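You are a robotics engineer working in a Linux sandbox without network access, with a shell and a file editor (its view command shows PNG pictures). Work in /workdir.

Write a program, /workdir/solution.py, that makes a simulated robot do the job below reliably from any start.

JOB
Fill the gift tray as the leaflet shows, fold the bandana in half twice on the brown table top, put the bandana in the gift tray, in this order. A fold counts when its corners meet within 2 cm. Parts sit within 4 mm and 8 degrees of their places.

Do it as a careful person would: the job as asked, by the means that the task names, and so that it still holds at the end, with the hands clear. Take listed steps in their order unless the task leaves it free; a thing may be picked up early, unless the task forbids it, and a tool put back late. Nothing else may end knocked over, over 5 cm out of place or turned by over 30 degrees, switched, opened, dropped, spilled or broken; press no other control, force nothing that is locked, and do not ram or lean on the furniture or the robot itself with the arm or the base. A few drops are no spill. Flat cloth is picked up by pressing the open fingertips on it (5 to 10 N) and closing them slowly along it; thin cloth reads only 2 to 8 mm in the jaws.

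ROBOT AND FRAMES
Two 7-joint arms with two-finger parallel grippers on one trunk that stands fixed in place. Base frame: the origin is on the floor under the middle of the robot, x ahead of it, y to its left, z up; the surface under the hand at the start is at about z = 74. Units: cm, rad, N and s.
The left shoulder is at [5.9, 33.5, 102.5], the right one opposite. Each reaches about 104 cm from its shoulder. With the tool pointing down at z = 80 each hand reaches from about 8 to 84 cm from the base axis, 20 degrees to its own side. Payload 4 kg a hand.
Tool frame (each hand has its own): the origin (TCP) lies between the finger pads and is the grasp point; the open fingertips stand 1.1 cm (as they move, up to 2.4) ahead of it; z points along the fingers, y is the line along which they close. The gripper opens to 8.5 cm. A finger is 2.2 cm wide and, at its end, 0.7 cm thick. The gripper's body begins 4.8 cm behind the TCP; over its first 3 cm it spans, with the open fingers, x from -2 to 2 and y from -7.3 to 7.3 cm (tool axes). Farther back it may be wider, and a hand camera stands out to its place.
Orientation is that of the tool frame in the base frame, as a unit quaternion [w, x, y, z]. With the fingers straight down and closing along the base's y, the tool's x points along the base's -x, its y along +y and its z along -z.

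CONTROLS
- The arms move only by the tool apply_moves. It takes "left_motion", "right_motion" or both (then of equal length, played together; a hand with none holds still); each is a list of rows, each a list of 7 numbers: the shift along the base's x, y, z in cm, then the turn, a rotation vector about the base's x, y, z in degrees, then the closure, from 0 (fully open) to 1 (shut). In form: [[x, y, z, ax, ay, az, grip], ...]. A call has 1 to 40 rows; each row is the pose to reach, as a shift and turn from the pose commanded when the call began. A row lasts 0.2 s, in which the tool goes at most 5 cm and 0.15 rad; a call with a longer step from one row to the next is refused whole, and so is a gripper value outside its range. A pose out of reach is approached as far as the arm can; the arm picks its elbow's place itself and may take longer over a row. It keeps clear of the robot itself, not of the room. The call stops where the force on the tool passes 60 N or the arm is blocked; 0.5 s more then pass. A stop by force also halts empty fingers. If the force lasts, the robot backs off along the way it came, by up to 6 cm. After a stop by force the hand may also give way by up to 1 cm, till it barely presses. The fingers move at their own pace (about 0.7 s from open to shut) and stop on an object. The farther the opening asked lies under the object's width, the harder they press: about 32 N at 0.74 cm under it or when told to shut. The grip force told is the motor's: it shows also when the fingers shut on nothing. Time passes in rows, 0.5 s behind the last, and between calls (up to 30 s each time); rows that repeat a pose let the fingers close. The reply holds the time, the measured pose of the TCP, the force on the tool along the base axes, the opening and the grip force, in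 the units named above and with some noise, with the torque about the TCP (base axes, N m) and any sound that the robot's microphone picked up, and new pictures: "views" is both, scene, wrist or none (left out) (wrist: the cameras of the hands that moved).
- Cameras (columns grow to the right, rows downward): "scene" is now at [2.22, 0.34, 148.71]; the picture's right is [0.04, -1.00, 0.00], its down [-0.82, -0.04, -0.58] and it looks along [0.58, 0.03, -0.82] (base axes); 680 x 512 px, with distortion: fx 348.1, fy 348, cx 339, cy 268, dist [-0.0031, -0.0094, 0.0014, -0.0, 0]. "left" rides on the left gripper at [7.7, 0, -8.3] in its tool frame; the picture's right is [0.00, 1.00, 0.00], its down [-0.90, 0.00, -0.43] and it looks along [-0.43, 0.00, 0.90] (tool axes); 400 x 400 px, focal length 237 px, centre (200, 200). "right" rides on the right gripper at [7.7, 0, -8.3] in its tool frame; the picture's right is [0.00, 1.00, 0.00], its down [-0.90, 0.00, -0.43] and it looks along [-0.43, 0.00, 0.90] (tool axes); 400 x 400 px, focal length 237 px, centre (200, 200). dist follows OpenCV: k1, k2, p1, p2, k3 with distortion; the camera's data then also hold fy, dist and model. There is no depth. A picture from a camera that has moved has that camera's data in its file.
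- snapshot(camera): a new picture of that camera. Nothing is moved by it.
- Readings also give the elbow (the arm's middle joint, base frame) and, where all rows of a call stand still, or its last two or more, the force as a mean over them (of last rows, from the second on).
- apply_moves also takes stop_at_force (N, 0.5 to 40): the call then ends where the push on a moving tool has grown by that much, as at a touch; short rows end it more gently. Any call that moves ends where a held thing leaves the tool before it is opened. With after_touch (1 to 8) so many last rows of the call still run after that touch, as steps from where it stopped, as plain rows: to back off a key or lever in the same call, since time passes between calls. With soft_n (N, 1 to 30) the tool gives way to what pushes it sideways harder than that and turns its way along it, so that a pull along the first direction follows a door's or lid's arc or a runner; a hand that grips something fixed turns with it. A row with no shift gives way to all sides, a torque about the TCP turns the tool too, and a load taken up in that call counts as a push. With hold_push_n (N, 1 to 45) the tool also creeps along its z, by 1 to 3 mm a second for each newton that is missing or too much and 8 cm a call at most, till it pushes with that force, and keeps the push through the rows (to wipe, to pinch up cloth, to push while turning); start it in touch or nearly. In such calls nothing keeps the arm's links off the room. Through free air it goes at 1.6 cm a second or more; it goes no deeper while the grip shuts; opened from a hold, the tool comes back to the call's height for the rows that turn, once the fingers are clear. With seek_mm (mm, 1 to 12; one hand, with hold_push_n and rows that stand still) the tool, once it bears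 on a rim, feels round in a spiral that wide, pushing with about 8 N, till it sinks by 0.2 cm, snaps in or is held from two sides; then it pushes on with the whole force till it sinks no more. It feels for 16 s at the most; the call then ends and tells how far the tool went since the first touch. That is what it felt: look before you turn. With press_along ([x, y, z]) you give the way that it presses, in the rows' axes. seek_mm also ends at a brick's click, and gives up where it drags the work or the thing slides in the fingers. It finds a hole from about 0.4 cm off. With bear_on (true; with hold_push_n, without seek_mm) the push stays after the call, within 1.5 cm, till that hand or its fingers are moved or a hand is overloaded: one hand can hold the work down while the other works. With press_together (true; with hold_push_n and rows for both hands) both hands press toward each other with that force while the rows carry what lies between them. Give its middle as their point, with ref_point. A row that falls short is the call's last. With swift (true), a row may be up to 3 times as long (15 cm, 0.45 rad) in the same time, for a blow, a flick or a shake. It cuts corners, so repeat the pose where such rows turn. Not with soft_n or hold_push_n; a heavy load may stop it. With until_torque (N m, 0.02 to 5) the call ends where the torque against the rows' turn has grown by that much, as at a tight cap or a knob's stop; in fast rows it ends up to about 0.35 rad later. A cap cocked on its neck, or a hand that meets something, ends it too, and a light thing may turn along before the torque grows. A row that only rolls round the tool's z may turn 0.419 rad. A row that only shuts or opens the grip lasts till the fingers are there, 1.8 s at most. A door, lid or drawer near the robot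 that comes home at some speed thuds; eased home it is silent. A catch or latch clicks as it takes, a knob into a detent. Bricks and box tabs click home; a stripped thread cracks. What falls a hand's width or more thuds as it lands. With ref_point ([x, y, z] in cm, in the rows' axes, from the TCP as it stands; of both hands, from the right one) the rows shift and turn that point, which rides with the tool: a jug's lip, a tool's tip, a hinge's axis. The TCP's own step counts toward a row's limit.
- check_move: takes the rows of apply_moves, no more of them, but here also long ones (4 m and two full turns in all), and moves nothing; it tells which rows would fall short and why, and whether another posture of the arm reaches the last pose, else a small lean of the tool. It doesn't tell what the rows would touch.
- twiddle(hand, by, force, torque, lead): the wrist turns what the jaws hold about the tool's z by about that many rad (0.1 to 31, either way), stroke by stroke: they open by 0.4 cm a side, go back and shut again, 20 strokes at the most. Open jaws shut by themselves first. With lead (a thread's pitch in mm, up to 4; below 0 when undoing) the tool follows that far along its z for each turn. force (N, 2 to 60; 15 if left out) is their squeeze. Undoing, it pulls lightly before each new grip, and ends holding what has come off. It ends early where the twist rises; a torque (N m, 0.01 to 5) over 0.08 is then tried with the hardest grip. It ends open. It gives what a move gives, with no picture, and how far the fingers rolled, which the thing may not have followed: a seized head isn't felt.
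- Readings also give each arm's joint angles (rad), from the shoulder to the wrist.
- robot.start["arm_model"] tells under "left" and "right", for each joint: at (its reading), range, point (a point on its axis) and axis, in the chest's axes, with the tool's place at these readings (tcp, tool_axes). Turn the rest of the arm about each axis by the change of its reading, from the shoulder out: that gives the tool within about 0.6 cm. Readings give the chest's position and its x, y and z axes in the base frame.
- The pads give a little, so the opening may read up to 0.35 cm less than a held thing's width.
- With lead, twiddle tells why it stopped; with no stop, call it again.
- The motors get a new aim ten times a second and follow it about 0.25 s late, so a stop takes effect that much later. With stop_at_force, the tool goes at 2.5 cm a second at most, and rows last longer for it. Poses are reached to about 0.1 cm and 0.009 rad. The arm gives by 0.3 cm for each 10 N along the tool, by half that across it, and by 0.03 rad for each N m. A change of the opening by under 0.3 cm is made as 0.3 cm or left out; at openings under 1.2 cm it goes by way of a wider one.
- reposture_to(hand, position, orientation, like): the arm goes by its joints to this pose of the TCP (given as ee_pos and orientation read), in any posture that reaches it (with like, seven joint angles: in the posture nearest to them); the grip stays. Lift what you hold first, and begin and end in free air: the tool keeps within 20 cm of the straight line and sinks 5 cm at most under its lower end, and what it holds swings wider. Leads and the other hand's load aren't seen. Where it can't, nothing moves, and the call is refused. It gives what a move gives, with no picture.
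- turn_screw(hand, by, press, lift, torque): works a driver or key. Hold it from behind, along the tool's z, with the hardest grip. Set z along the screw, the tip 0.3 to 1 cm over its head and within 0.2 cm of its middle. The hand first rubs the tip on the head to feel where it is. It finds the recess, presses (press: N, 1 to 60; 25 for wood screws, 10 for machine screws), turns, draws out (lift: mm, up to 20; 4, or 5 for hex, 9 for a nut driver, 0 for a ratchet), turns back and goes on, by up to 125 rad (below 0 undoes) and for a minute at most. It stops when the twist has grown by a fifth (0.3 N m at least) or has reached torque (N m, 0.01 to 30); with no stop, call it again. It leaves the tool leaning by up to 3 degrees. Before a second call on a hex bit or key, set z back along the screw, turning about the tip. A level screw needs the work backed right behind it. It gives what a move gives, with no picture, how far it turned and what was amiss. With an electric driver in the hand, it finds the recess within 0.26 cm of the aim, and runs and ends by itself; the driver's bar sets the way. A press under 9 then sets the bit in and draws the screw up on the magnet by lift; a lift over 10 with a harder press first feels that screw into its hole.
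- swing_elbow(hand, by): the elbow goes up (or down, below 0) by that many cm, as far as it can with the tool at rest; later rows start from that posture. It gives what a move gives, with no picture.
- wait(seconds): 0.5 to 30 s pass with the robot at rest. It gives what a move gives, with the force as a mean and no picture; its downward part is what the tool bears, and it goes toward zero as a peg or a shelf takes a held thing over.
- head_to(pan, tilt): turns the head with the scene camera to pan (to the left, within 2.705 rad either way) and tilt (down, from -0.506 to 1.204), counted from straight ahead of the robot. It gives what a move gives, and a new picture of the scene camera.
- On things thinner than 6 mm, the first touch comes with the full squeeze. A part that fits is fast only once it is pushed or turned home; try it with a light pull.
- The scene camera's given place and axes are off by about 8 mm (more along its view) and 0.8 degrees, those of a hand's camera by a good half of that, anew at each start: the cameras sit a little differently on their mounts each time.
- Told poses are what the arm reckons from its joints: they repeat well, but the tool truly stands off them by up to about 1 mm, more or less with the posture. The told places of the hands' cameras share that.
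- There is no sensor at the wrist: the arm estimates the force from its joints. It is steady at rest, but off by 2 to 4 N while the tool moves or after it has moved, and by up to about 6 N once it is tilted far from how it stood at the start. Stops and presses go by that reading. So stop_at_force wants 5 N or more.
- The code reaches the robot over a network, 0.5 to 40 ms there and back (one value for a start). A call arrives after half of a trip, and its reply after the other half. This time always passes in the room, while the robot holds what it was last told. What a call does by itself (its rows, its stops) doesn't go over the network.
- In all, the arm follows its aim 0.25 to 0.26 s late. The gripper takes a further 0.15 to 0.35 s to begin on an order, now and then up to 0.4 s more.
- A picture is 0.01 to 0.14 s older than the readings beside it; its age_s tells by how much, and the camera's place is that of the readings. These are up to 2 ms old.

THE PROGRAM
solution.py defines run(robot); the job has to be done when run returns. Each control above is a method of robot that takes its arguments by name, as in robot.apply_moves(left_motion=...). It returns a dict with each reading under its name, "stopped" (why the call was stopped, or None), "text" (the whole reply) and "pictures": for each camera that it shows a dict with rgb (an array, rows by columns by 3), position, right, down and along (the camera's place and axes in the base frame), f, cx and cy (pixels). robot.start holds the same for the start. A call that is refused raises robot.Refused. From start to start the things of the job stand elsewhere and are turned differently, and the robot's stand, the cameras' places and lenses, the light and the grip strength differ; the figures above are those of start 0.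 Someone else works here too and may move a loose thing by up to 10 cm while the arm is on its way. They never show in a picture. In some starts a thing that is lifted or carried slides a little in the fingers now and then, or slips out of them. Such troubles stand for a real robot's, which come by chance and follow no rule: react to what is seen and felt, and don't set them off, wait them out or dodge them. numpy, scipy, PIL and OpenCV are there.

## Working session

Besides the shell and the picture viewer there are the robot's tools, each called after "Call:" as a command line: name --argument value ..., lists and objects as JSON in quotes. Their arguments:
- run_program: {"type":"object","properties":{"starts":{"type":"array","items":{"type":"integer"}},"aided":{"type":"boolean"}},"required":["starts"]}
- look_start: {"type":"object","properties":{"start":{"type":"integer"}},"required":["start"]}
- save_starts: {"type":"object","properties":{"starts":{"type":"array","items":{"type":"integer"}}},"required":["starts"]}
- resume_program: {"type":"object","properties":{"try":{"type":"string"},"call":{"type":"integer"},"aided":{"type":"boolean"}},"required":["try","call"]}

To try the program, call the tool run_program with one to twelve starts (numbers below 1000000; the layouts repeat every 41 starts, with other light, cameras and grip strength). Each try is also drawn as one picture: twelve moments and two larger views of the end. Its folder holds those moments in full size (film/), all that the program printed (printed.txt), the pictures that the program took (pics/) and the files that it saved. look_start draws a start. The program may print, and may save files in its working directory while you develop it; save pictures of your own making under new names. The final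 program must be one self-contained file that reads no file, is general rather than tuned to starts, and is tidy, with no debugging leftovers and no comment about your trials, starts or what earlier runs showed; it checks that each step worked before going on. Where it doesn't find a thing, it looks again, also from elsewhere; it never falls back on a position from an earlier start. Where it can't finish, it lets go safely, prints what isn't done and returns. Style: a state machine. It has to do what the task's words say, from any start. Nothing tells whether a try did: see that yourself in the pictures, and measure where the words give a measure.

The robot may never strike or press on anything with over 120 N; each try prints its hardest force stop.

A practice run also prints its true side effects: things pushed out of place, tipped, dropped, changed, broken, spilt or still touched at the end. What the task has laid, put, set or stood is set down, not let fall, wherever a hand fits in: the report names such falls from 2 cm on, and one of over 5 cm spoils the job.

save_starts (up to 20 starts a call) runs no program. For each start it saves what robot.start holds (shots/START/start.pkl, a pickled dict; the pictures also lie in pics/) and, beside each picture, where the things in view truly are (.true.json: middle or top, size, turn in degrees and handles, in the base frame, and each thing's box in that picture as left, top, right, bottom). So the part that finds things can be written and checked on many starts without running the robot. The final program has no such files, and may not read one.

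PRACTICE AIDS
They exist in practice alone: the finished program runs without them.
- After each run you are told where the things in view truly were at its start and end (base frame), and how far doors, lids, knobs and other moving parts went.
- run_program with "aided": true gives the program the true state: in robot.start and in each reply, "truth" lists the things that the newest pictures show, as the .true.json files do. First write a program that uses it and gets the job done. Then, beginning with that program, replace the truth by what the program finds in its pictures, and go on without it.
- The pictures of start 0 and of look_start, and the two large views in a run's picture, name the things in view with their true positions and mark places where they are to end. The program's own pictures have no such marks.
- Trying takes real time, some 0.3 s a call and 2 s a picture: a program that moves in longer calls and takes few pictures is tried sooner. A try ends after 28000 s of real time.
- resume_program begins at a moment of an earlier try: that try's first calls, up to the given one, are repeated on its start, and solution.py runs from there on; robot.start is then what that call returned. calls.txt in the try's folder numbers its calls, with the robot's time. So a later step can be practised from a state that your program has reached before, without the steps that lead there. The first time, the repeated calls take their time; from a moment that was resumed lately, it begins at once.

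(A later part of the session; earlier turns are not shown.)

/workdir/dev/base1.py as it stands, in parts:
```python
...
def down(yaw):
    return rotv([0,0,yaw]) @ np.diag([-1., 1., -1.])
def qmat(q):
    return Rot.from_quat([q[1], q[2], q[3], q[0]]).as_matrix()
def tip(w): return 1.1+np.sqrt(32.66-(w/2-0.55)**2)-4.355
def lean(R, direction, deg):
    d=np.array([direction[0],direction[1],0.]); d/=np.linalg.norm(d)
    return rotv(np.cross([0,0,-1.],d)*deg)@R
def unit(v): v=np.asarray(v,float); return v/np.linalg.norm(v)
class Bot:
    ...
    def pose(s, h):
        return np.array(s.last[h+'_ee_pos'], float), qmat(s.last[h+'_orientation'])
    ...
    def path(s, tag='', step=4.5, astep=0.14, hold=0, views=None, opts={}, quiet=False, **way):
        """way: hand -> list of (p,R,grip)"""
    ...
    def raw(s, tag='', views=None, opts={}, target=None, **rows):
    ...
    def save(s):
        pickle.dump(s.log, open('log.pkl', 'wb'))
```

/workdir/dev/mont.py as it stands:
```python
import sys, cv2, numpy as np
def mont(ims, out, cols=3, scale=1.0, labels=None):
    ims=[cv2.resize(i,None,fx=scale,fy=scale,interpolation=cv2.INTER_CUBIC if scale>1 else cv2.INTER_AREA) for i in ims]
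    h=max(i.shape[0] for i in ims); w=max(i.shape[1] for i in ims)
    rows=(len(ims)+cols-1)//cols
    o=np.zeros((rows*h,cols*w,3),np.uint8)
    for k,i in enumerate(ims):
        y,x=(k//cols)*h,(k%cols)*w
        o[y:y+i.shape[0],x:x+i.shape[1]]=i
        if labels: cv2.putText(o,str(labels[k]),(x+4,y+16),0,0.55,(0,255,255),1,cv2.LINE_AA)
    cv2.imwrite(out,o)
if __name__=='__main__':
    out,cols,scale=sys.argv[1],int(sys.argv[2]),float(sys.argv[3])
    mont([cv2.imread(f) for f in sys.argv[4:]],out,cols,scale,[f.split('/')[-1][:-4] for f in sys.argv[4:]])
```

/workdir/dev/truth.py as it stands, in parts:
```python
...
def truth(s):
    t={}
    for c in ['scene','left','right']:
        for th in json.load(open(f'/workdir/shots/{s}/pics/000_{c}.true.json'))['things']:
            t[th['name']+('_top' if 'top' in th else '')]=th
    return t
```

View /workdir/runs/005_start0/film.png

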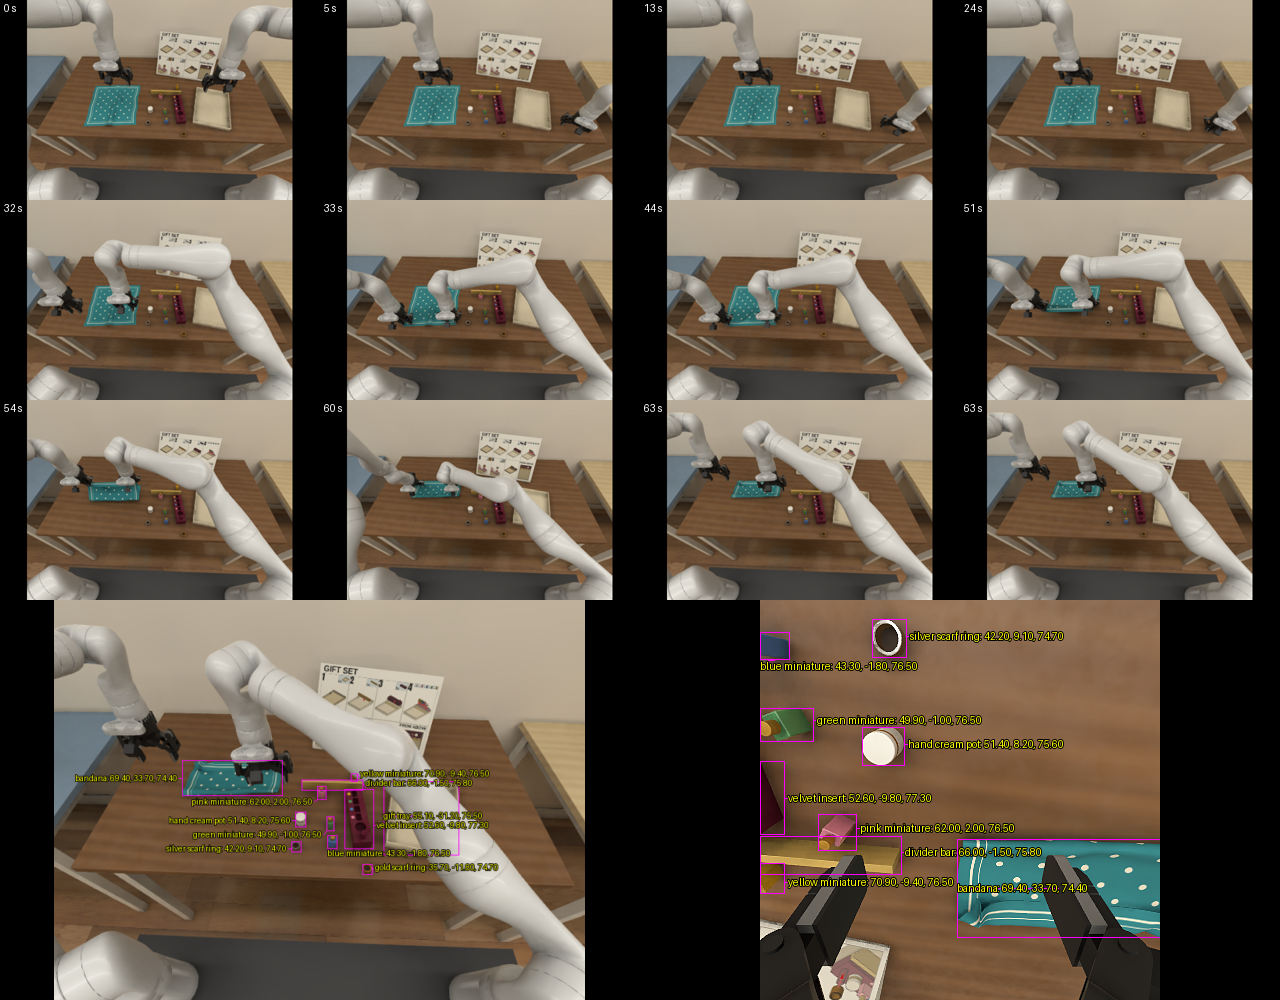

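```bash
cd /workdir; P=runs/005_start0/pics; python3 dev/mont.py tmp/a.png 4 1.1 $P/021_left.png $P/022_left.png $P/025_left.png $P/026_left.png $P/027_left.png $P/028_left.png $P/029_left.png $P/029_right.png $P/024_right.png $P/026_right.png $P/027_right.png $P/028_right.png
```

```text
(no output)
```

View /workdir/tmp/a.png

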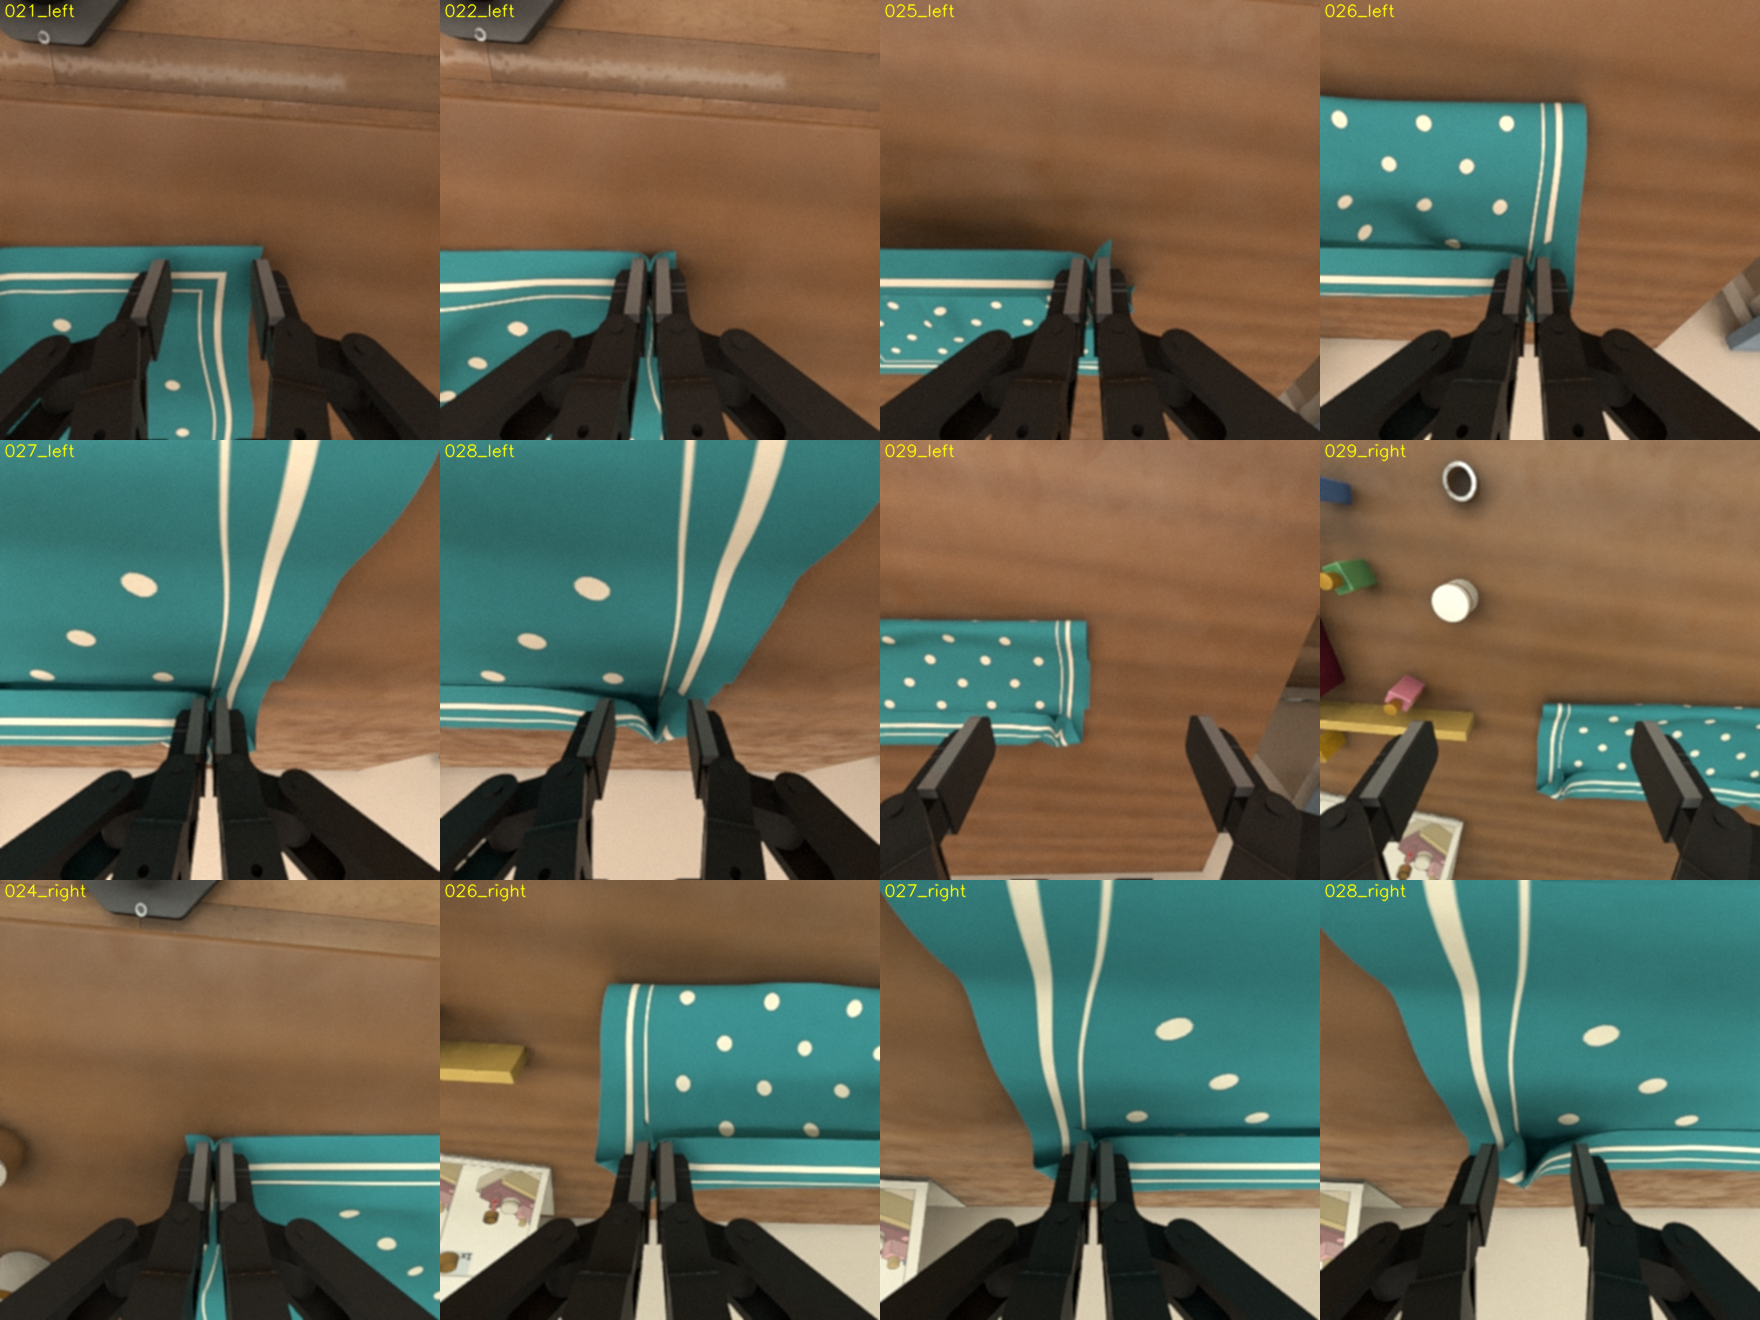

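```bash
cd /workdir; cat > dev/cl1.py <<'E'
z=lambda p,h: np.array([p[0],p[1],h])
G=lambda w: 1-w/8.5
def flat(v): return unit([v[0],v[1],0])
def yaw_y(d): return np.degrees(np.arctan2(d[1],d[0]))-90   # yaw with tool y along d
def near_yaw(y,ref,per=180): return y+per*round((ref-y)/per)
def pinch(b, spec, w0=3.0, out=0.3, push=7, follow=True, views='wrist', n=8):
    """spec: hand -> (edge point, inward dir, R)"""
    c={h:p+f*(w0/2-out) for h,(p,f,R) in spec.items()}
    b.path('over',**{h:[(z(c[h],82),spec[h][2],G(w0))] for h in spec})
    b.path('near',**{h:[(z(c[h],74.5+tip(w0)),spec[h][2],G(w0))] for h in spec})
    rows={}
    for h,(p,f,R) in spec.items():
        k=w0/2 if follow else 0
        rows[h]=[[0,0,0,0,0,0,G(w0)]]*3+[[*map(float,f*k*t),0,0,0,float(G(w0*(1-t)))] for t in np.linspace(0,1,n+1)[1:]]
        rows[h]+=[rows[h][-1]]*2
    return b.raw('press',opts=dict(hold_push_n=push),views=views,**rows)
def run(robot):
    b = Bot(robot)
    try: exp(b, robot)
    finally: b.save()
def corners(b): return [np.array(c) for c in b.truth['bandana']['own_corners']]
E
cat dev/base1.py dev/cl1.py > solution.py; cat >> solution.py <<'E'
def exp(b, robot):
    cs=corners(b); print(cs)
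    cs.sort(key=lambda c:c[0]); 
    A,B=sorted(cs[:2],key=lambda c:-c[1]); D,C=sorted(cs[2:],key=lambda c:-c[1])
    e=flat(D-C); f=flat((A+B)-(D+C))
    Rl=down(near_yaw(yaw_y(f),-90)); Rr=down(near_yaw(yaw_y(f),-90))
    w0=3.0; out=0.3; inb=2.2
    pd=D-e*inb; pc=C+e*inb
    pinch(b,dict(left=(pd,f,Rl),right=(pc,f,Rr)),w0,out)
    p0={h:b.pose(h)[0] for h in('left','right')}
    e2=flat(A-B); L=np.linalg.norm(pd-pc); mid=(A+B)/2-f*(w0-out)
    q=dict(left=mid+e2*L/2,right=mid-e2*L/2); R=dict(left=Rl,right=Rr)
    def arc(h,t,H=11.5):
        Rt=lean(R[h],-f,30*t)
        return z(p0[h]+(q[h]-p0[h])*(1-np.cos(np.pi*t))/2, 74.2+H*np.sin(np.pi*t)+0.8*t)-Rt[:,2]*2.4,Rt,1
    def way(ts): return {h:[arc(h,t) for t in ts] for h in q}
    b.path('mid',step=2,views='wrist',**way(np.linspace(0.05,0.6,12)))
    b.path('end',step=2,views='wrist',**way(np.linspace(0.65,1,8)))
    b.path('open',left=[(None,None,0.55)],right=[(None,None,0.55)],hold=1,views='wrist')
    b.path('up',**{h:[(b.pose(h)[0]-b.pose(h)[1][:,2]*5,None,None),(z(q[h],88),R[h],0.)] for h in q},views='both')
E
```

```text
(no output)
```

Call:
run_program --starts '[37]' --aided true

```text
start 37: the program ran to its end; ended at 11 s after 7 calls; force stops 0; side effects: none; picture: runs/006_start37/film.png
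truly, at the start (base frame, cm): gift tray middle [53.6, -57.9, 75.5], turned -106.0 degrees; divider bar middle [74.1, -32.9, 75.8], turned 89.0 degrees; velvet insert middle [51.1, -29.4, 77.3], turned 89.0 degrees; yellow miniature middle [46.9, -11.0, 76.5], turned -26.0 degrees; green miniature middle [37.6, -13.6, 76.5], turned 32.0 degrees; blue miniature middle [51.4, -15.0, 76.5], turned -166.0 degrees; pink miniature middle [75.7, -17.1, 76.5], turned -95.0 degrees; hand cream pot middle [62.9, -22.0, 75.6], turned 36.0 degrees; gold scarf ring middle [43.2, -30.0, 74.7], turned -146.0 degrees; silver scarf ring middle [38.0, -37.1, 74.7], turned -43.0 degrees; bandana middle [54.8, 12.7, 74.2], its own corners [[38.6, 28.9, 74.2], [38.2, -2.9, 74.1], [70.8, -4.2, 74.3], [71.6, 28.9, 74.1]], 93% lying open; brown table top top [70.5, -18.0, 74.0], turned -90.0 degrees; gift tray top [50.0, -56.9, 74.4], turned -106.0 degrees
truly, at the end (base frame, cm): gift tray middle [53.6, -57.9, 75.5], turned -106.0 degrees; divider bar middle [74.1, -32.9, 75.8], turned 89.0 degrees; velvet insert middle [51.1, -29.4, 77.3], turned 89.0 degrees; yellow miniature middle [46.9, -11.0, 76.5], turned -26.0 degrees; green miniature middle [37.6, -13.6, 76.5], turned 32.0 degrees; blue miniature middle [51.4, -15.0, 76.5], turned -166.0 degrees; pink miniature middle [75.7, -17.1, 76.5], turned -95.0 degrees; hand cream pot middle [62.9, -22.0, 75.6], turned 36.0 degrees; gold scarf ring middle [43.2, -30.0, 74.7], turned -146.0 degrees; silver scarf ring middle [38.0, -37.1, 74.7], turned -43.0 degrees; bandana middle [54.8, 12.7, 74.2], its own corners [[38.6, 28.9, 74.2], [38.2, -2.9, 74.1], [70.8, -4.2, 74.3], [71.6, 28.9, 74.1]], 93% lying open; brown table top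 top [70.5, -18.0, 74.0], turned -90.0 degrees; gift tray top [50.0, -56.9, 74.4], turned -106.0 degrees; leaflet middle [94.2, -34.9, 87.3], turned -94.0 degrees
2.05 -3.06]
near       l t4.0 (1.9s) p [54.86 12.76 92.48] err [-15.49 -13.96  15.6 ] stop None F [-2.1, 0.8, 1.5] w 3.0 gf 0.0 q [-0.12  0.85 -1.03  1.37  0.73  1.32  3.06]
near       r t4.0 (1.9s) p [ 56.02 -25.01  95.43] err [-13.63 -23.03  18.55] stop None F [-0.4, 0.4, 0.2] w 3.0 gf 0.0 q [ 0.79  1.32  2.04  1.46 -1.35  2.05 -3.06]
press      l t7.1 (5.1s) p [53.37 12.8  90.43] err  stop None F [-0.1, 0.2, 1.8] w 0.0 gf 31.3 q [-0.13  0.85 -1.02  1.45  0.74  1.25  3.01]
press      r t7.1 (5.1s) p [ 54.5 -25.   93. ] err  stop None F [-0.3, 0.4, 0.6] w 0.0 gf 29.7 q [ 0.82  1.35  2.02  1.56 -1.34  2.01 -3.01]
    cloth [[38.6, 28.9, 74.2], [38.2, -2.9, 74.1], [70.8, -4.2, 74.3], [71.6, 28.9, 74.1]] open 0.93 top 76.0 {}
mid        l t7.8 (4.5s) p [53.34 12.78 88.94] err [ 8.62 -9.53  1.04] stop None F [0.1, 0.6, 0.4] w 0.0 gf 31.4 q [-0.15  0.9  -1.09  1.48  0.82  1.26  3.04]
mid        r t7.8 (4.5s) p [ 54.44 -25.01  91.91] err [  9.57 -15.47   4.01] stop None F [0.5, -0.5, 0.6] w 0.0 gf 29.7 q [ 0.81  1.41  2.07  1.58 -1.39  2.05 -3.06]
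    cloth [[38.6, 28.9, 74.2], [38.2, -2.9, 74.1], [70.8, -4.2, 74.3], [71.6, 28.9, 74.1]] open 0.93 top 76.0 {}
end        l t8.6 (3.4s) p [52.51 13.78 88.74] err [ 12.43 -13.54  11.66] stop None F [-1.6, -0.8, 1.3] w 0.0 gf 31.3 q [-0.2   0.91 -1.17  1.55  0.91  1.26  3.02]
end        r t8.6 (3.4s) p [ 54.2  -24.88  91.75] err [ 14.48 -23.5   14.67] stop None F [0.6, 0.1, -0.8] w 0.0 gf 29.8 q [ 0.82  1.41  2.07  1.59 -1.39  2.05 -3.06]
    cloth [[38.6, 28.9, 74.2], [38.2, -2.9, 74.1], [70.8, -4.2, 74.3], [71.6, 28.9, 74.1]] open 0.93 top 76.0 {}
open       l t10.1 (2.6s) p [52.52 13.79 88.73] err [ 0.01  0.01 -0.01] stop None F [-1.1, -0.6, 1.2] w 3.81 gf 0.1 q [-0.2   0.91 -1.17  1.55  0.91  1.26  3.02]
open       r t10.1 (2.6s) p [ 54.2  -24.89  91.78] err [ 0.   -0.01  0.03] stop None F [0.2, 0.1, -0.8] w 3.81 gf 0.1 q [ 0.82  1.41  2.07  1.59 -1.39  2.05 -3.06]
    cloth [[38.6, 28.9, 74.2], [38.2, -2.9, 74.1], [70.8, -4.2, 74.3], [71.6, 28.9, 74.1]] open 0.93 top 76.0 {}
up         l t11.2 (3.6s) p [52.32 13.67 93.8 ] err [ 11.04 -13.63   5.8 ] stop None F [-1.5, 0.9, -0.5] w 3.81 gf 0.1 q [-0.22  0.87 -1.25  1.48  0.87  1.37  3.05]
up         r t11.2 (3.6s) p [ 54.09 -25.05  94.28] err [ 13.17 -23.64   6.28] stop None F [0.2, -0.9, -0.5] w 3.81 gf 0.1 q [ 0.82  1.35  2.07  1.57 -1.34  2.05 -3.06]
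    cloth [[38.6, 28.9, 74.2], [38.2, -2.9, 74.1], [70.8, -4.2, 74.3], [71.6, 28.9, 74.1]] open 0.93 top 76.0 {}
```

```bash
cd /workdir; cat > dev/kin0.py <<'E'
class Kin:
    def __init__(s, start, h):
        m=start['arm_model'][h]; c=np.array(start['chest position']); A=np.array(start['chest axes']).T
        s.q0=np.array(m['at']); s.lim=np.array(m['range']); s.pt=np.array(m['point'])@A.T+c; s.ax=np.array(m['axis'])@A.T
        s.ax/=np.linalg.norm(s.ax,axis=1)[:,None]
        s.tcp=A@np.array(m['tcp'])+c; s.R0=Rot.from_matrix(A@np.array(m['tool_axes']).T).as_matrix()
    def fk(s,q):
        R=np.eye(3); t=np.zeros(3); P=[];W=[]
        for i in range(7):
            P.append(R@s.pt[i]+t); W.append(R@s.ax[i])
            Ri=cv2.Rodrigues(s.ax[i]*(q[i]-s.q0[i]))[0]
            t=t+R@(s.pt[i]-Ri@s.pt[i]); R=R@Ri
        p=R@s.tcp+t; P=np.array(P); W=np.array(W)
        return p,R@s.R0,np.vstack([np.cross(W,p-P).T,W.T*30]),P
    def ik(s,q,p,R,it=30):
        q=np.array(q,float)
        for _ in range(it):
            p1,R1,J,_=s.fk(q)
            e=np.r_[p-p1,30*cv2.Rodrigues(R@R1.T)[0].ravel()]
            if np.linalg.norm(e)<0.02: break
            e*=min(1,5/np.linalg.norm(e))
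            q+=J.T@np.linalg.solve(J@J.T+0.5*np.eye(6),e)
        return q,np.linalg.norm(e)
E
cat dev/base1.py dev/kin0.py > tmp/k.py; cat >> tmp/k.py <<'E'
for run,s in(('004_start0',0),('005_start0',0)):
  st=pickle.load(open(f'shots/{s}/start.pkl','rb')); log=pickle.load(open(f'runs/{run}/log.pkl','rb'))
  for h in('right',):
    K=Kin(st,h); q=np.array(st[h+'_joint angles'])
    for tag,r in log:
        q1=np.array(r[h+'_joint angles']); p=np.array(r[h+'_ee_pos']); R=qmat(r[h+'_orientation'])
        if np.abs(q1-q).max()<0.1: continue
        p1,R1,J,P=K.fk(q1)
        qp,e=K.ik(q,p,R,100)
        sh,el,wr=P[1],P[3],P[5]; a=unit(wr-sh); up=unit(np.array([0,0,1])-a*a[2]); side=np.cross(up,a)
        print(f'{tag:10s}','fkerr',p1-p,'q',q1,'minnorm diff',q1-qp,'swivel %.0f'%np.degrees(np.arctan2((el-sh)@side,(el-sh)@up)))
        q=q1
print(np.linalg.norm(P[3]-P[1]),np.linalg.norm(P[5]-P[3]),np.linalg.norm(p1-P[5]))
for s in range(0,40,4):
  st=pickle.load(open(f'shots/{s}/start.pkl','rb')); print(np.array(st['left_joint angles']),np.array(st['right_joint angles']),st['left_ee_pos'],st['right_ee_pos'])
E
python3 tmp/k.py
```

```text
tray       fkerr [-0.01  0.02  0.  ] q [-0.1   1.   -0.5   0.59  0.33  2.05  2.95] minnorm diff [ 0.07 -0.06  0.37  0.01 -0.27 -0.05  0.12] swivel -27
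trayslot   fkerr [-0.04  0.02  0.01] q [-0.77  0.88 -1.02  1.86  0.94  0.96  2.46] minnorm diff [-0.29  0.21 -0.52 -0.01  0.46  0.25 -0.4 ] swivel -43
trayslot2  fkerr [ 0.    0.07 -0.02] q [-0.29  0.92 -0.96  1.7   0.88  1.02  2.15] minnorm diff [ 0.01 -0.01  0.01  0.   -0.01 -0.01  0.01] swivel -42
           fkerr [-0.02  0.08  0.03] q [-0.24  0.74 -1.12  1.53  0.68  1.3   2.18] minnorm diff [ 0.    0.   -0.01 -0.    0.    0.   -0.  ] swivel -43
insert_top fkerr [-0.03  0.01 -0.02] q [ 0.13  1.18 -0.98  0.63  0.59  1.94  2.45] minnorm diff [ 0.  0.  0. -0. -0.  0.  0.] swivel -54
insert_a   fkerr [-0.04  0.11 -0.04] q [-0.06  1.04 -1.02  1.35  0.67  1.39  2.18] minnorm diff [-0.01  0.01 -0.02  0.    0.02  0.01 -0.01] swivel -49
insert_b   fkerr [-0.05 -0.01 -0.05] q [ 0.07  1.19 -0.96  0.84  0.69  1.63  2.41] minnorm diff [ 0.   -0.    0.01  0.   -0.01 -0.01  0.  ] swivel -52
mini       fkerr [ 0.03  0.06 -0.02] q [ 0.15  0.93 -0.96  1.53  0.82  1.11  1.84] minnorm diff [-0.01  0.01 -0.02 -0.    0.02  0.01 -0.01] swivel -43
pot        fkerr [-0.03  0.09  0.01] q [ 0.37  1.05 -0.91  1.24  0.82  1.22  1.85] minnorm diff [ 0.   -0.    0.01 -0.   -0.01 -0.01  0.  ] swivel -45
           fkerr [-0.04  0.01 -0.01] q [ 0.02  0.74 -1.09  1.51  0.67  1.3   1.96] minnorm diff [ 0.  0. -0.  0.  0.  0. -0.] swivel -42
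side       fkerr [0.03 0.01 0.03] q [ 0.88  0.59 -0.3   2.1   1.39  0.72  0.81] minnorm diff [ 0.21 -0.07  0.3   0.01 -0.08 -0.18  0.03] swivel -11
side2      fkerr [ 0.01  0.02 -0.01] q [ 0.57  0.39 -0.32  2.22  1.25  0.53  1.18] minnorm diff [-0.  0. -0.  0.  0. -0. -0.] swivel -8
           fkerr [ 0.03  0.11 -0.  ] q [-0.23  0.67 -0.92  1.31  0.52  1.41  2.48] minnorm diff [-0.12  0.08 -0.27 -0.01  0.17  0.06 -0.13] swivel -35
leaf       fkerr [ 0.05 -0.    0.01] q [ 0.41  0.53 -0.14  1.83  1.52  0.57  1.18] minnorm diff [ 0.14 -0.02  0.2   0.   -0.05 -0.1   0.  ] swivel -5
away       fkerr [-0.    0.01 -0.  ] q [-1.06  0.62 -0.85  1.99  0.64  0.83  2.46] minnorm diff [ 0. -0.  0. -0. -0. -0.  0.] swivel -28
g          fkerr [-0.    0.06 -0.  ] q [-0.94  0.75 -0.68  2.06  0.82  0.63  2.3 ] minnorm diff [ 0.  0. -0. -0. -0.  0.  0.] swivel -26
up         fkerr [ 0.05  0.04 -0.01] q [-1.13  0.54 -0.95  1.93  0.54  0.95  2.54] minnorm diff [ 0.  0. -0. -0.  0.  0. -0.] swivel -28
over       fkerr [ 0.07  0.   -0.04] q [ 0.67  1.02 -0.83  0.92  0.69  1.43  1.91] minnorm diff [ 0.   -0.    0.01 -0.   -0.01 -0.    0.  ] swivel -42
near       fkerr [-0.02  0.09  0.04] q [ 0.65  1.16 -0.76  1.07  0.75  1.17  1.85] minnorm diff [ 0.01 -0.    0.01 -0.   -0.01 -0.01  0.01] swivel -40
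lift       fkerr [ 0.01 -0.    0.01] q [ 0.68  1.04 -0.72  1.01  0.79  1.24  1.87] minnorm diff [ 0.   -0.    0.01 -0.   -0.01 -0.    0.01] swivel -37
mid        fkerr [-0.06  0.07  0.05] q [ 0.71  1.15 -0.63  0.61  0.88  1.28  2.1 ] minnorm diff [ 0.   -0.    0.02 -0.   -0.02 -0.01  0.01] swivel -35
end        fkerr [ 0.02  0.01 -0.01] q [ 0.71  1.38 -0.51  0.52  1.09  0.97  2.  ] minnorm diff [-0.    0.   -0.03 -0.    0.03  0.01 -0.01] swivel -31
up         fkerr [-0.03  0.01 -0.02] q [ 0.73  1.18 -0.67  0.35  0.65  1.72  2.27] minnorm diff [ 0.01 -0.01  0.09  0.   -0.08 -0.01  0.01] swivel -39
42.079996450940946 31.442441837505353 30.950027786793026
[-0.22  0.47 -0.7   1.52  0.31  1.27  2.62] [-0.48  0.57 -1.08  1.6   0.52  1.29  2.46] [49.7, 22.05, 100.19] [48.61, -24.48, 98.7]
[-0.02  0.58 -0.69  1.33  0.37  1.36  2.47] [-0.66  0.62 -1.4   1.52  0.61  1.51  2.4 ] [52.36, 14.45, 100.52] [47.25, -26.86, 104.49]
[ 0.12  0.58 -0.57  1.21  0.3   1.43  2.49] [ 0.45  0.52  1.07  1.44 -0.46  1.45 -2.52] [53.09, 11.53, 102.61] [51.39, -42.28, 103.65]
[ 0.22  0.36 -0.45  1.36  0.16  1.46  2.48] [-0.67  0.68 -1.21  1.42  0.64  1.47  2.62] [44.65, 10.75, 107.56] [52.79, -33.88, 101.74]
[ 0.41  0.69 -0.38  0.78  0.24  1.7   2.46] [ 0.57  0.53  0.98  1.45 -0.44  1.4  -2.72] [54.32, 2.8, 108.51] [53.29, -34.02, 101.87]
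[-0.03  0.58 -0.72  1.31  0.38  1.39  2.47] [-0.82  0.59 -1.5   1.53  0.59  1.56  2.47] [52.36, 14.55, 101.67] [45.08, -30.3, 107.05]
[ 0.03  0.47 -0.46  1.39  0.21  1.32  2.64] [-0.7   0.56 -1.17  1.53  0.52  1.4   2.63] [51.4, 17.74, 101.69] [48.86, -31.94, 102.55]
[ 0.9   0.36  0.14  1.44 -0.05  1.34  2.39] [-0.26  0.48  0.52  1.22 -0.23  1.5  -2.4 ] [37.61, 0.08, 103.63] [48.25, -59.46, 106.47]
[ 0.35  0.42 -0.39  1.22  0.16  1.53  2.42] [-0.67  0.58 -1.36  1.5   0.56  1.51  2.46] [45.51, 6.5, 108.73] [46.87, -27.59, 105.69]
[-0.01  0.59 -0.73  1.26  0.39  1.42  2.44] [-0.43  0.58 -1.08  1.52  0.52  1.35  2.44] [52.69, 13.36, 102.33] [49.36, -22.87, 100.46]
```

```bash
cd /workdir; cat > dev/base2.py <<'E'
import numpy as np, cv2, pickle, time
from scipy.spatial.transform import Rotation as Rot
np.set_printoptions(precision=2, suppress=True, linewidth=200)
def rotv(v): return Rot.from_rotvec(np.asarray(v,float), degrees=True).as_matrix()
def qmat(q): return Rot.from_quat([q[1], q[2], q[3], q[0]]).as_matrix()
def tip(w): return 1.1+np.sqrt(32.66-(w/2-0.55)**2)-4.355
def unit(v): v=np.asarray(v,float); return v/np.linalg.norm(v)
DOWN=np.diag([-1.,1.,-1.])
class Pose:
    def __init__(s,p,yaw,lean=(0,0),w=None):
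        s.p=np.array(p,float); s.yaw=float(yaw); s.lean=np.array(lean[:2],float); s.w=w
    @property
    def R(s): return rotv([s.lean[1],-s.lean[0],0])@rotv([0,0,s.yaw])@DOWN
    def but(s,p=None,yaw=None,lean=None,w=None,d=(0,0,0)):
        return Pose((s.p if p is None else np.array(p))+d, s.yaw if yaw is None else yaw, s.lean if lean is None else lean, s.w if w is None else w)
    def mix(s,o,t): return Pose(s.p+(o.p-s.p)*t,s.yaw+(o.yaw-s.yaw)*t,s.lean+(o.lean-s.lean)*t,s.w+(o.w-s.w)*t)
def tip_pose(p,yaw,lean=(0,0),w=0):
    P=Pose(p,yaw,lean,w); P.p=P.p-P.R[:,2]*tip(w); return P
SH={'left':np.array([5.9,33.5,102.5]),'right':np.array([5.9,-33.5,102.5])}
def azim(h,p): return np.degrees(np.arctan2(p[1]-SH[h][1],p[0]-SH[h][0]))
def near_yaw(y,ref,per=360): return y+per*round((ref-y)/per)
class Bot:
    def __init__(s, robot):
        s.r = robot; s.last = robot.start; s.log=[]; s.truth={}
        s.w={h: 0. if robot.start[h+'_grasp_force']>5 else min(8.5,robot.start[h+'_gripper_width']) for h in SH}
        s.take(robot.start)
    def pose(s, h):
        p=np.array(s.last[h+'_ee_pos'], float); R=qmat(s.last[h+'_orientation']); zz=R[:,2]
        n=np.hypot(*zz[:2]); lean=zz[:2]/max(n,1e-9)*np.degrees(np.arctan2(n,-zz[2]))
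        M=rotv([lean[1],-lean[0],0]).T@R@DOWN
        yaw=near_yaw(np.degrees(np.arctan2(M[1,0],M[0,0])),azim(h,p)+180-np.degrees(s.last[h+'_joint angles'][6]))
        return Pose(p,yaw,lean,s.w[h])
    def take(s, rep, tag=''):
        if 'left_ee_pos' in rep: s.last = rep
        for t in rep.get('truth',[]): s.truth[t['name']+('_top' if 'top' in t else '')]=t
        s.log.append((tag, rep))
        return rep
    def path(s, tag='', step=4.5, astep=8., hold=0, views=None, opts={}, **way):
        cur={h:s.pose(h) for h in way}; pts={h:[] for h in way}
        for k in range(len(next(iter(way.values())))):
            n=1
            for h in way:
                o=way[h][k]; c=cur[h]
                if o.w is None: way[h][k]=o=o.but(w=c.w)
                n=max(n,int(np.ceil(max(np.linalg.norm(o.p-c.p)/step,np.hypot(o.yaw-c.yaw,np.linalg.norm(o.lean-c.lean)*1.3)/astep)-1e-6)))
            for h in way:
                pts[h]+=[cur[h].mix(way[h][k],(i+1)/n) for i in range(n)]; cur[h]=way[h][k]
        for h in way: pts[h]+=[cur[h]]*hold
        N=len(pts[h]); i=0
        while i<N:
            base={h:s.pose(h) for h in way}; j=i
            while j<N and j-i<40 and all(abs(pts[h][j].yaw-base[h].yaw)<165 for h in way): j+=1
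            rows={h:[[*map(float,o.p-base[h].p),*map(float,Rot.from_matrix(o.R@base[h].R.T).as_rotvec(degrees=True)),float(np.clip(1-o.w/8.5,0,1))] for o in pts[h][i:j]] for h in way}
            rep=s.raw(tag,views if j==N else None,opts,target={h:pts[h][j-1].p for h in way},**rows)
            if rep['stopped']: break
            if not opts and any(np.linalg.norm(s.pose(h).p-pts[h][j-1].p)>2 for h in way): print(rep['text']); raise RuntimeError('short')
            i=j
        return rep
    def raw(s, tag='', views=None, opts={}, target=None, **rows):
        kw=dict(opts)
        if views: kw['views']=views
        t0=time.time()
        rep=s.take(s.r.apply_moves(**{h+'_motion':r for h,r in rows.items()},**kw),tag)
        for h in rows:
            s.w[h]=8.5*(1-rows[h][-1][6])
            p=s.pose(h).p
            print(f"{tag:8s} {h[0]} t{rep['time_s']:.1f} ({time.time()-t0:.0f}s) p",p,'err',(p-target[h]) if target else '',(rep['stopped'] or '')[:30],'F',rep[h+'_force'],'w',rep[h+'_gripper_width'],'gf',rep[h+'_grasp_force'],'q7 %.1f'%rep[h+'_joint angles'][6])
        if views and 'bandana' in s.truth: s.cloth()
        return rep
    def cloth(s):
        t=s.truth['bandana']; print('    cloth',t['own_corners'],'open',t.get('lies_open'),'top',t['top_z'],{k:v for k,v in t.items() if k not in('name','centre','corners','top_z','own_corners','lies_open')})
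    def go(s,h,P,tag='',**kw):
        return s.path(tag,**{h:[P]},**kw)
    def snap(s,c):
        r=s.take(s.r.snapshot(camera=c),'snap'); 
        if 'bandana' in s.truth: s.cloth()
        return r
    def save(s):
        pickle.dump(s.log, open('log.pkl', 'wb'))
E
cat > dev/cl1.py <<'E'
z=lambda p,h: np.array([p[0],p[1],h])
G=lambda w: float(1-w/8.5)
def flat(v): return unit([v[0],v[1],0])
def yaw_y(d): return np.degrees(np.arctan2(d[1],d[0]))-90   # yaw with tool y along d
def pinch(b, spec, w0=3.0, out=0.3, push=7, follow=True, views='wrist', n=8):
    """spec: hand -> (edge point, inward dir, yaw, lean)"""
    c={h:v[0]+v[1]*(w0/2-out) for h,v in spec.items()}
    b.path('over',**{h:[tip_pose(z(c[h],84),*spec[h][2:],w0)] for h in spec})
    b.path('near',**{h:[tip_pose(z(c[h],74.5+1.1*np.sin(np.radians(np.linalg.norm(spec[h][3])))),*spec[h][2:],w0)] for h in spec})
    rows={}
    for h,(p,f,*_) in spec.items():
        k=w0/2 if follow else 0
        rows[h]=[[0,0,0,0,0,0,G(w0)]]*3+[[*map(float,f*k*t),0,0,0,G(w0*(1-t))] for t in np.linspace(0,1,n+1)[1:]]
        rows[h]+=[rows[h][-1]]*2
    return b.raw('press',opts=dict(hold_push_n=push),views=views,**rows)
def run(robot):
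    b = Bot(robot)
    try: exp(b, robot)
    finally: b.save()
def corners(b): return [np.array(c) for c in b.truth['bandana']['own_corners']]
def fold1(b,w0=3.0,out=0.3,inb=2.2,follow=True,tilt=30,H=11.5,views='wrist'):
    cs=corners(b)
    cs.sort(key=lambda c:c[0]); 
    A,B=sorted(cs[:2],key=lambda c:-c[1]); D,C=sorted(cs[2:],key=lambda c:-c[1])
    e=flat(D-C); f=flat((A+B)-(D+C))
    Y=dict(left=near_yaw(yaw_y(f),270,180),right=near_yaw(yaw_y(f),90,180))
    pd=D-e*inb; pc=C+e*inb
    pinch(b,dict(left=(pd,f,Y['left'],(0,0)),right=(pc,f,Y['right'],(0,0))),w0,out,follow=follow,views=views)
    p0={h:b.pose(h).p for h in Y}
    e2=flat(A-B); L=np.linalg.norm(pd-pc); mid=(A+B)/2-f*(w0-out)
    q=dict(left=mid+e2*L/2,right=mid-e2*L/2)
    def arc(h,t):
        return tip_pose(z(p0[h]+(q[h]-p0[h])*(1-np.cos(np.pi*t))/2, 74.2+H*np.sin(np.pi*t)+0.8*t),Y[h],-f*tilt*t,0)
    def way(ts): return {h:[arc(h,t) for t in ts] for h in q}
    b.path('mid',step=2,views=views,**way(np.linspace(0.05,0.6,12)))
    b.path('end',step=2,views=views,**way(np.linspace(0.65,1,8)))
    b.path('open',**{h:[b.pose(h).but(w=3.5)] for h in q},hold=1,views=views)
    b.path('up',**{h:[b.pose(h).but(d=-b.pose(h).R[:,2]*5),Pose(z(q[h],88),Y[h],(0,0),8.5)] for h in q},views='both')
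E
cat dev/base2.py dev/cl1.py > solution.py; cat >> solution.py <<'E'
def exp(b, robot):
    x=b.truth['bandana']['centre'][0]
    if x==54.8: fold1(b)
    elif x==54.0: fold1(b,out=-0.7,w0=2.5)
    else: fold1(b,w0=2.4,out=0.4,follow=False)
E
```

```text
(no output)
```

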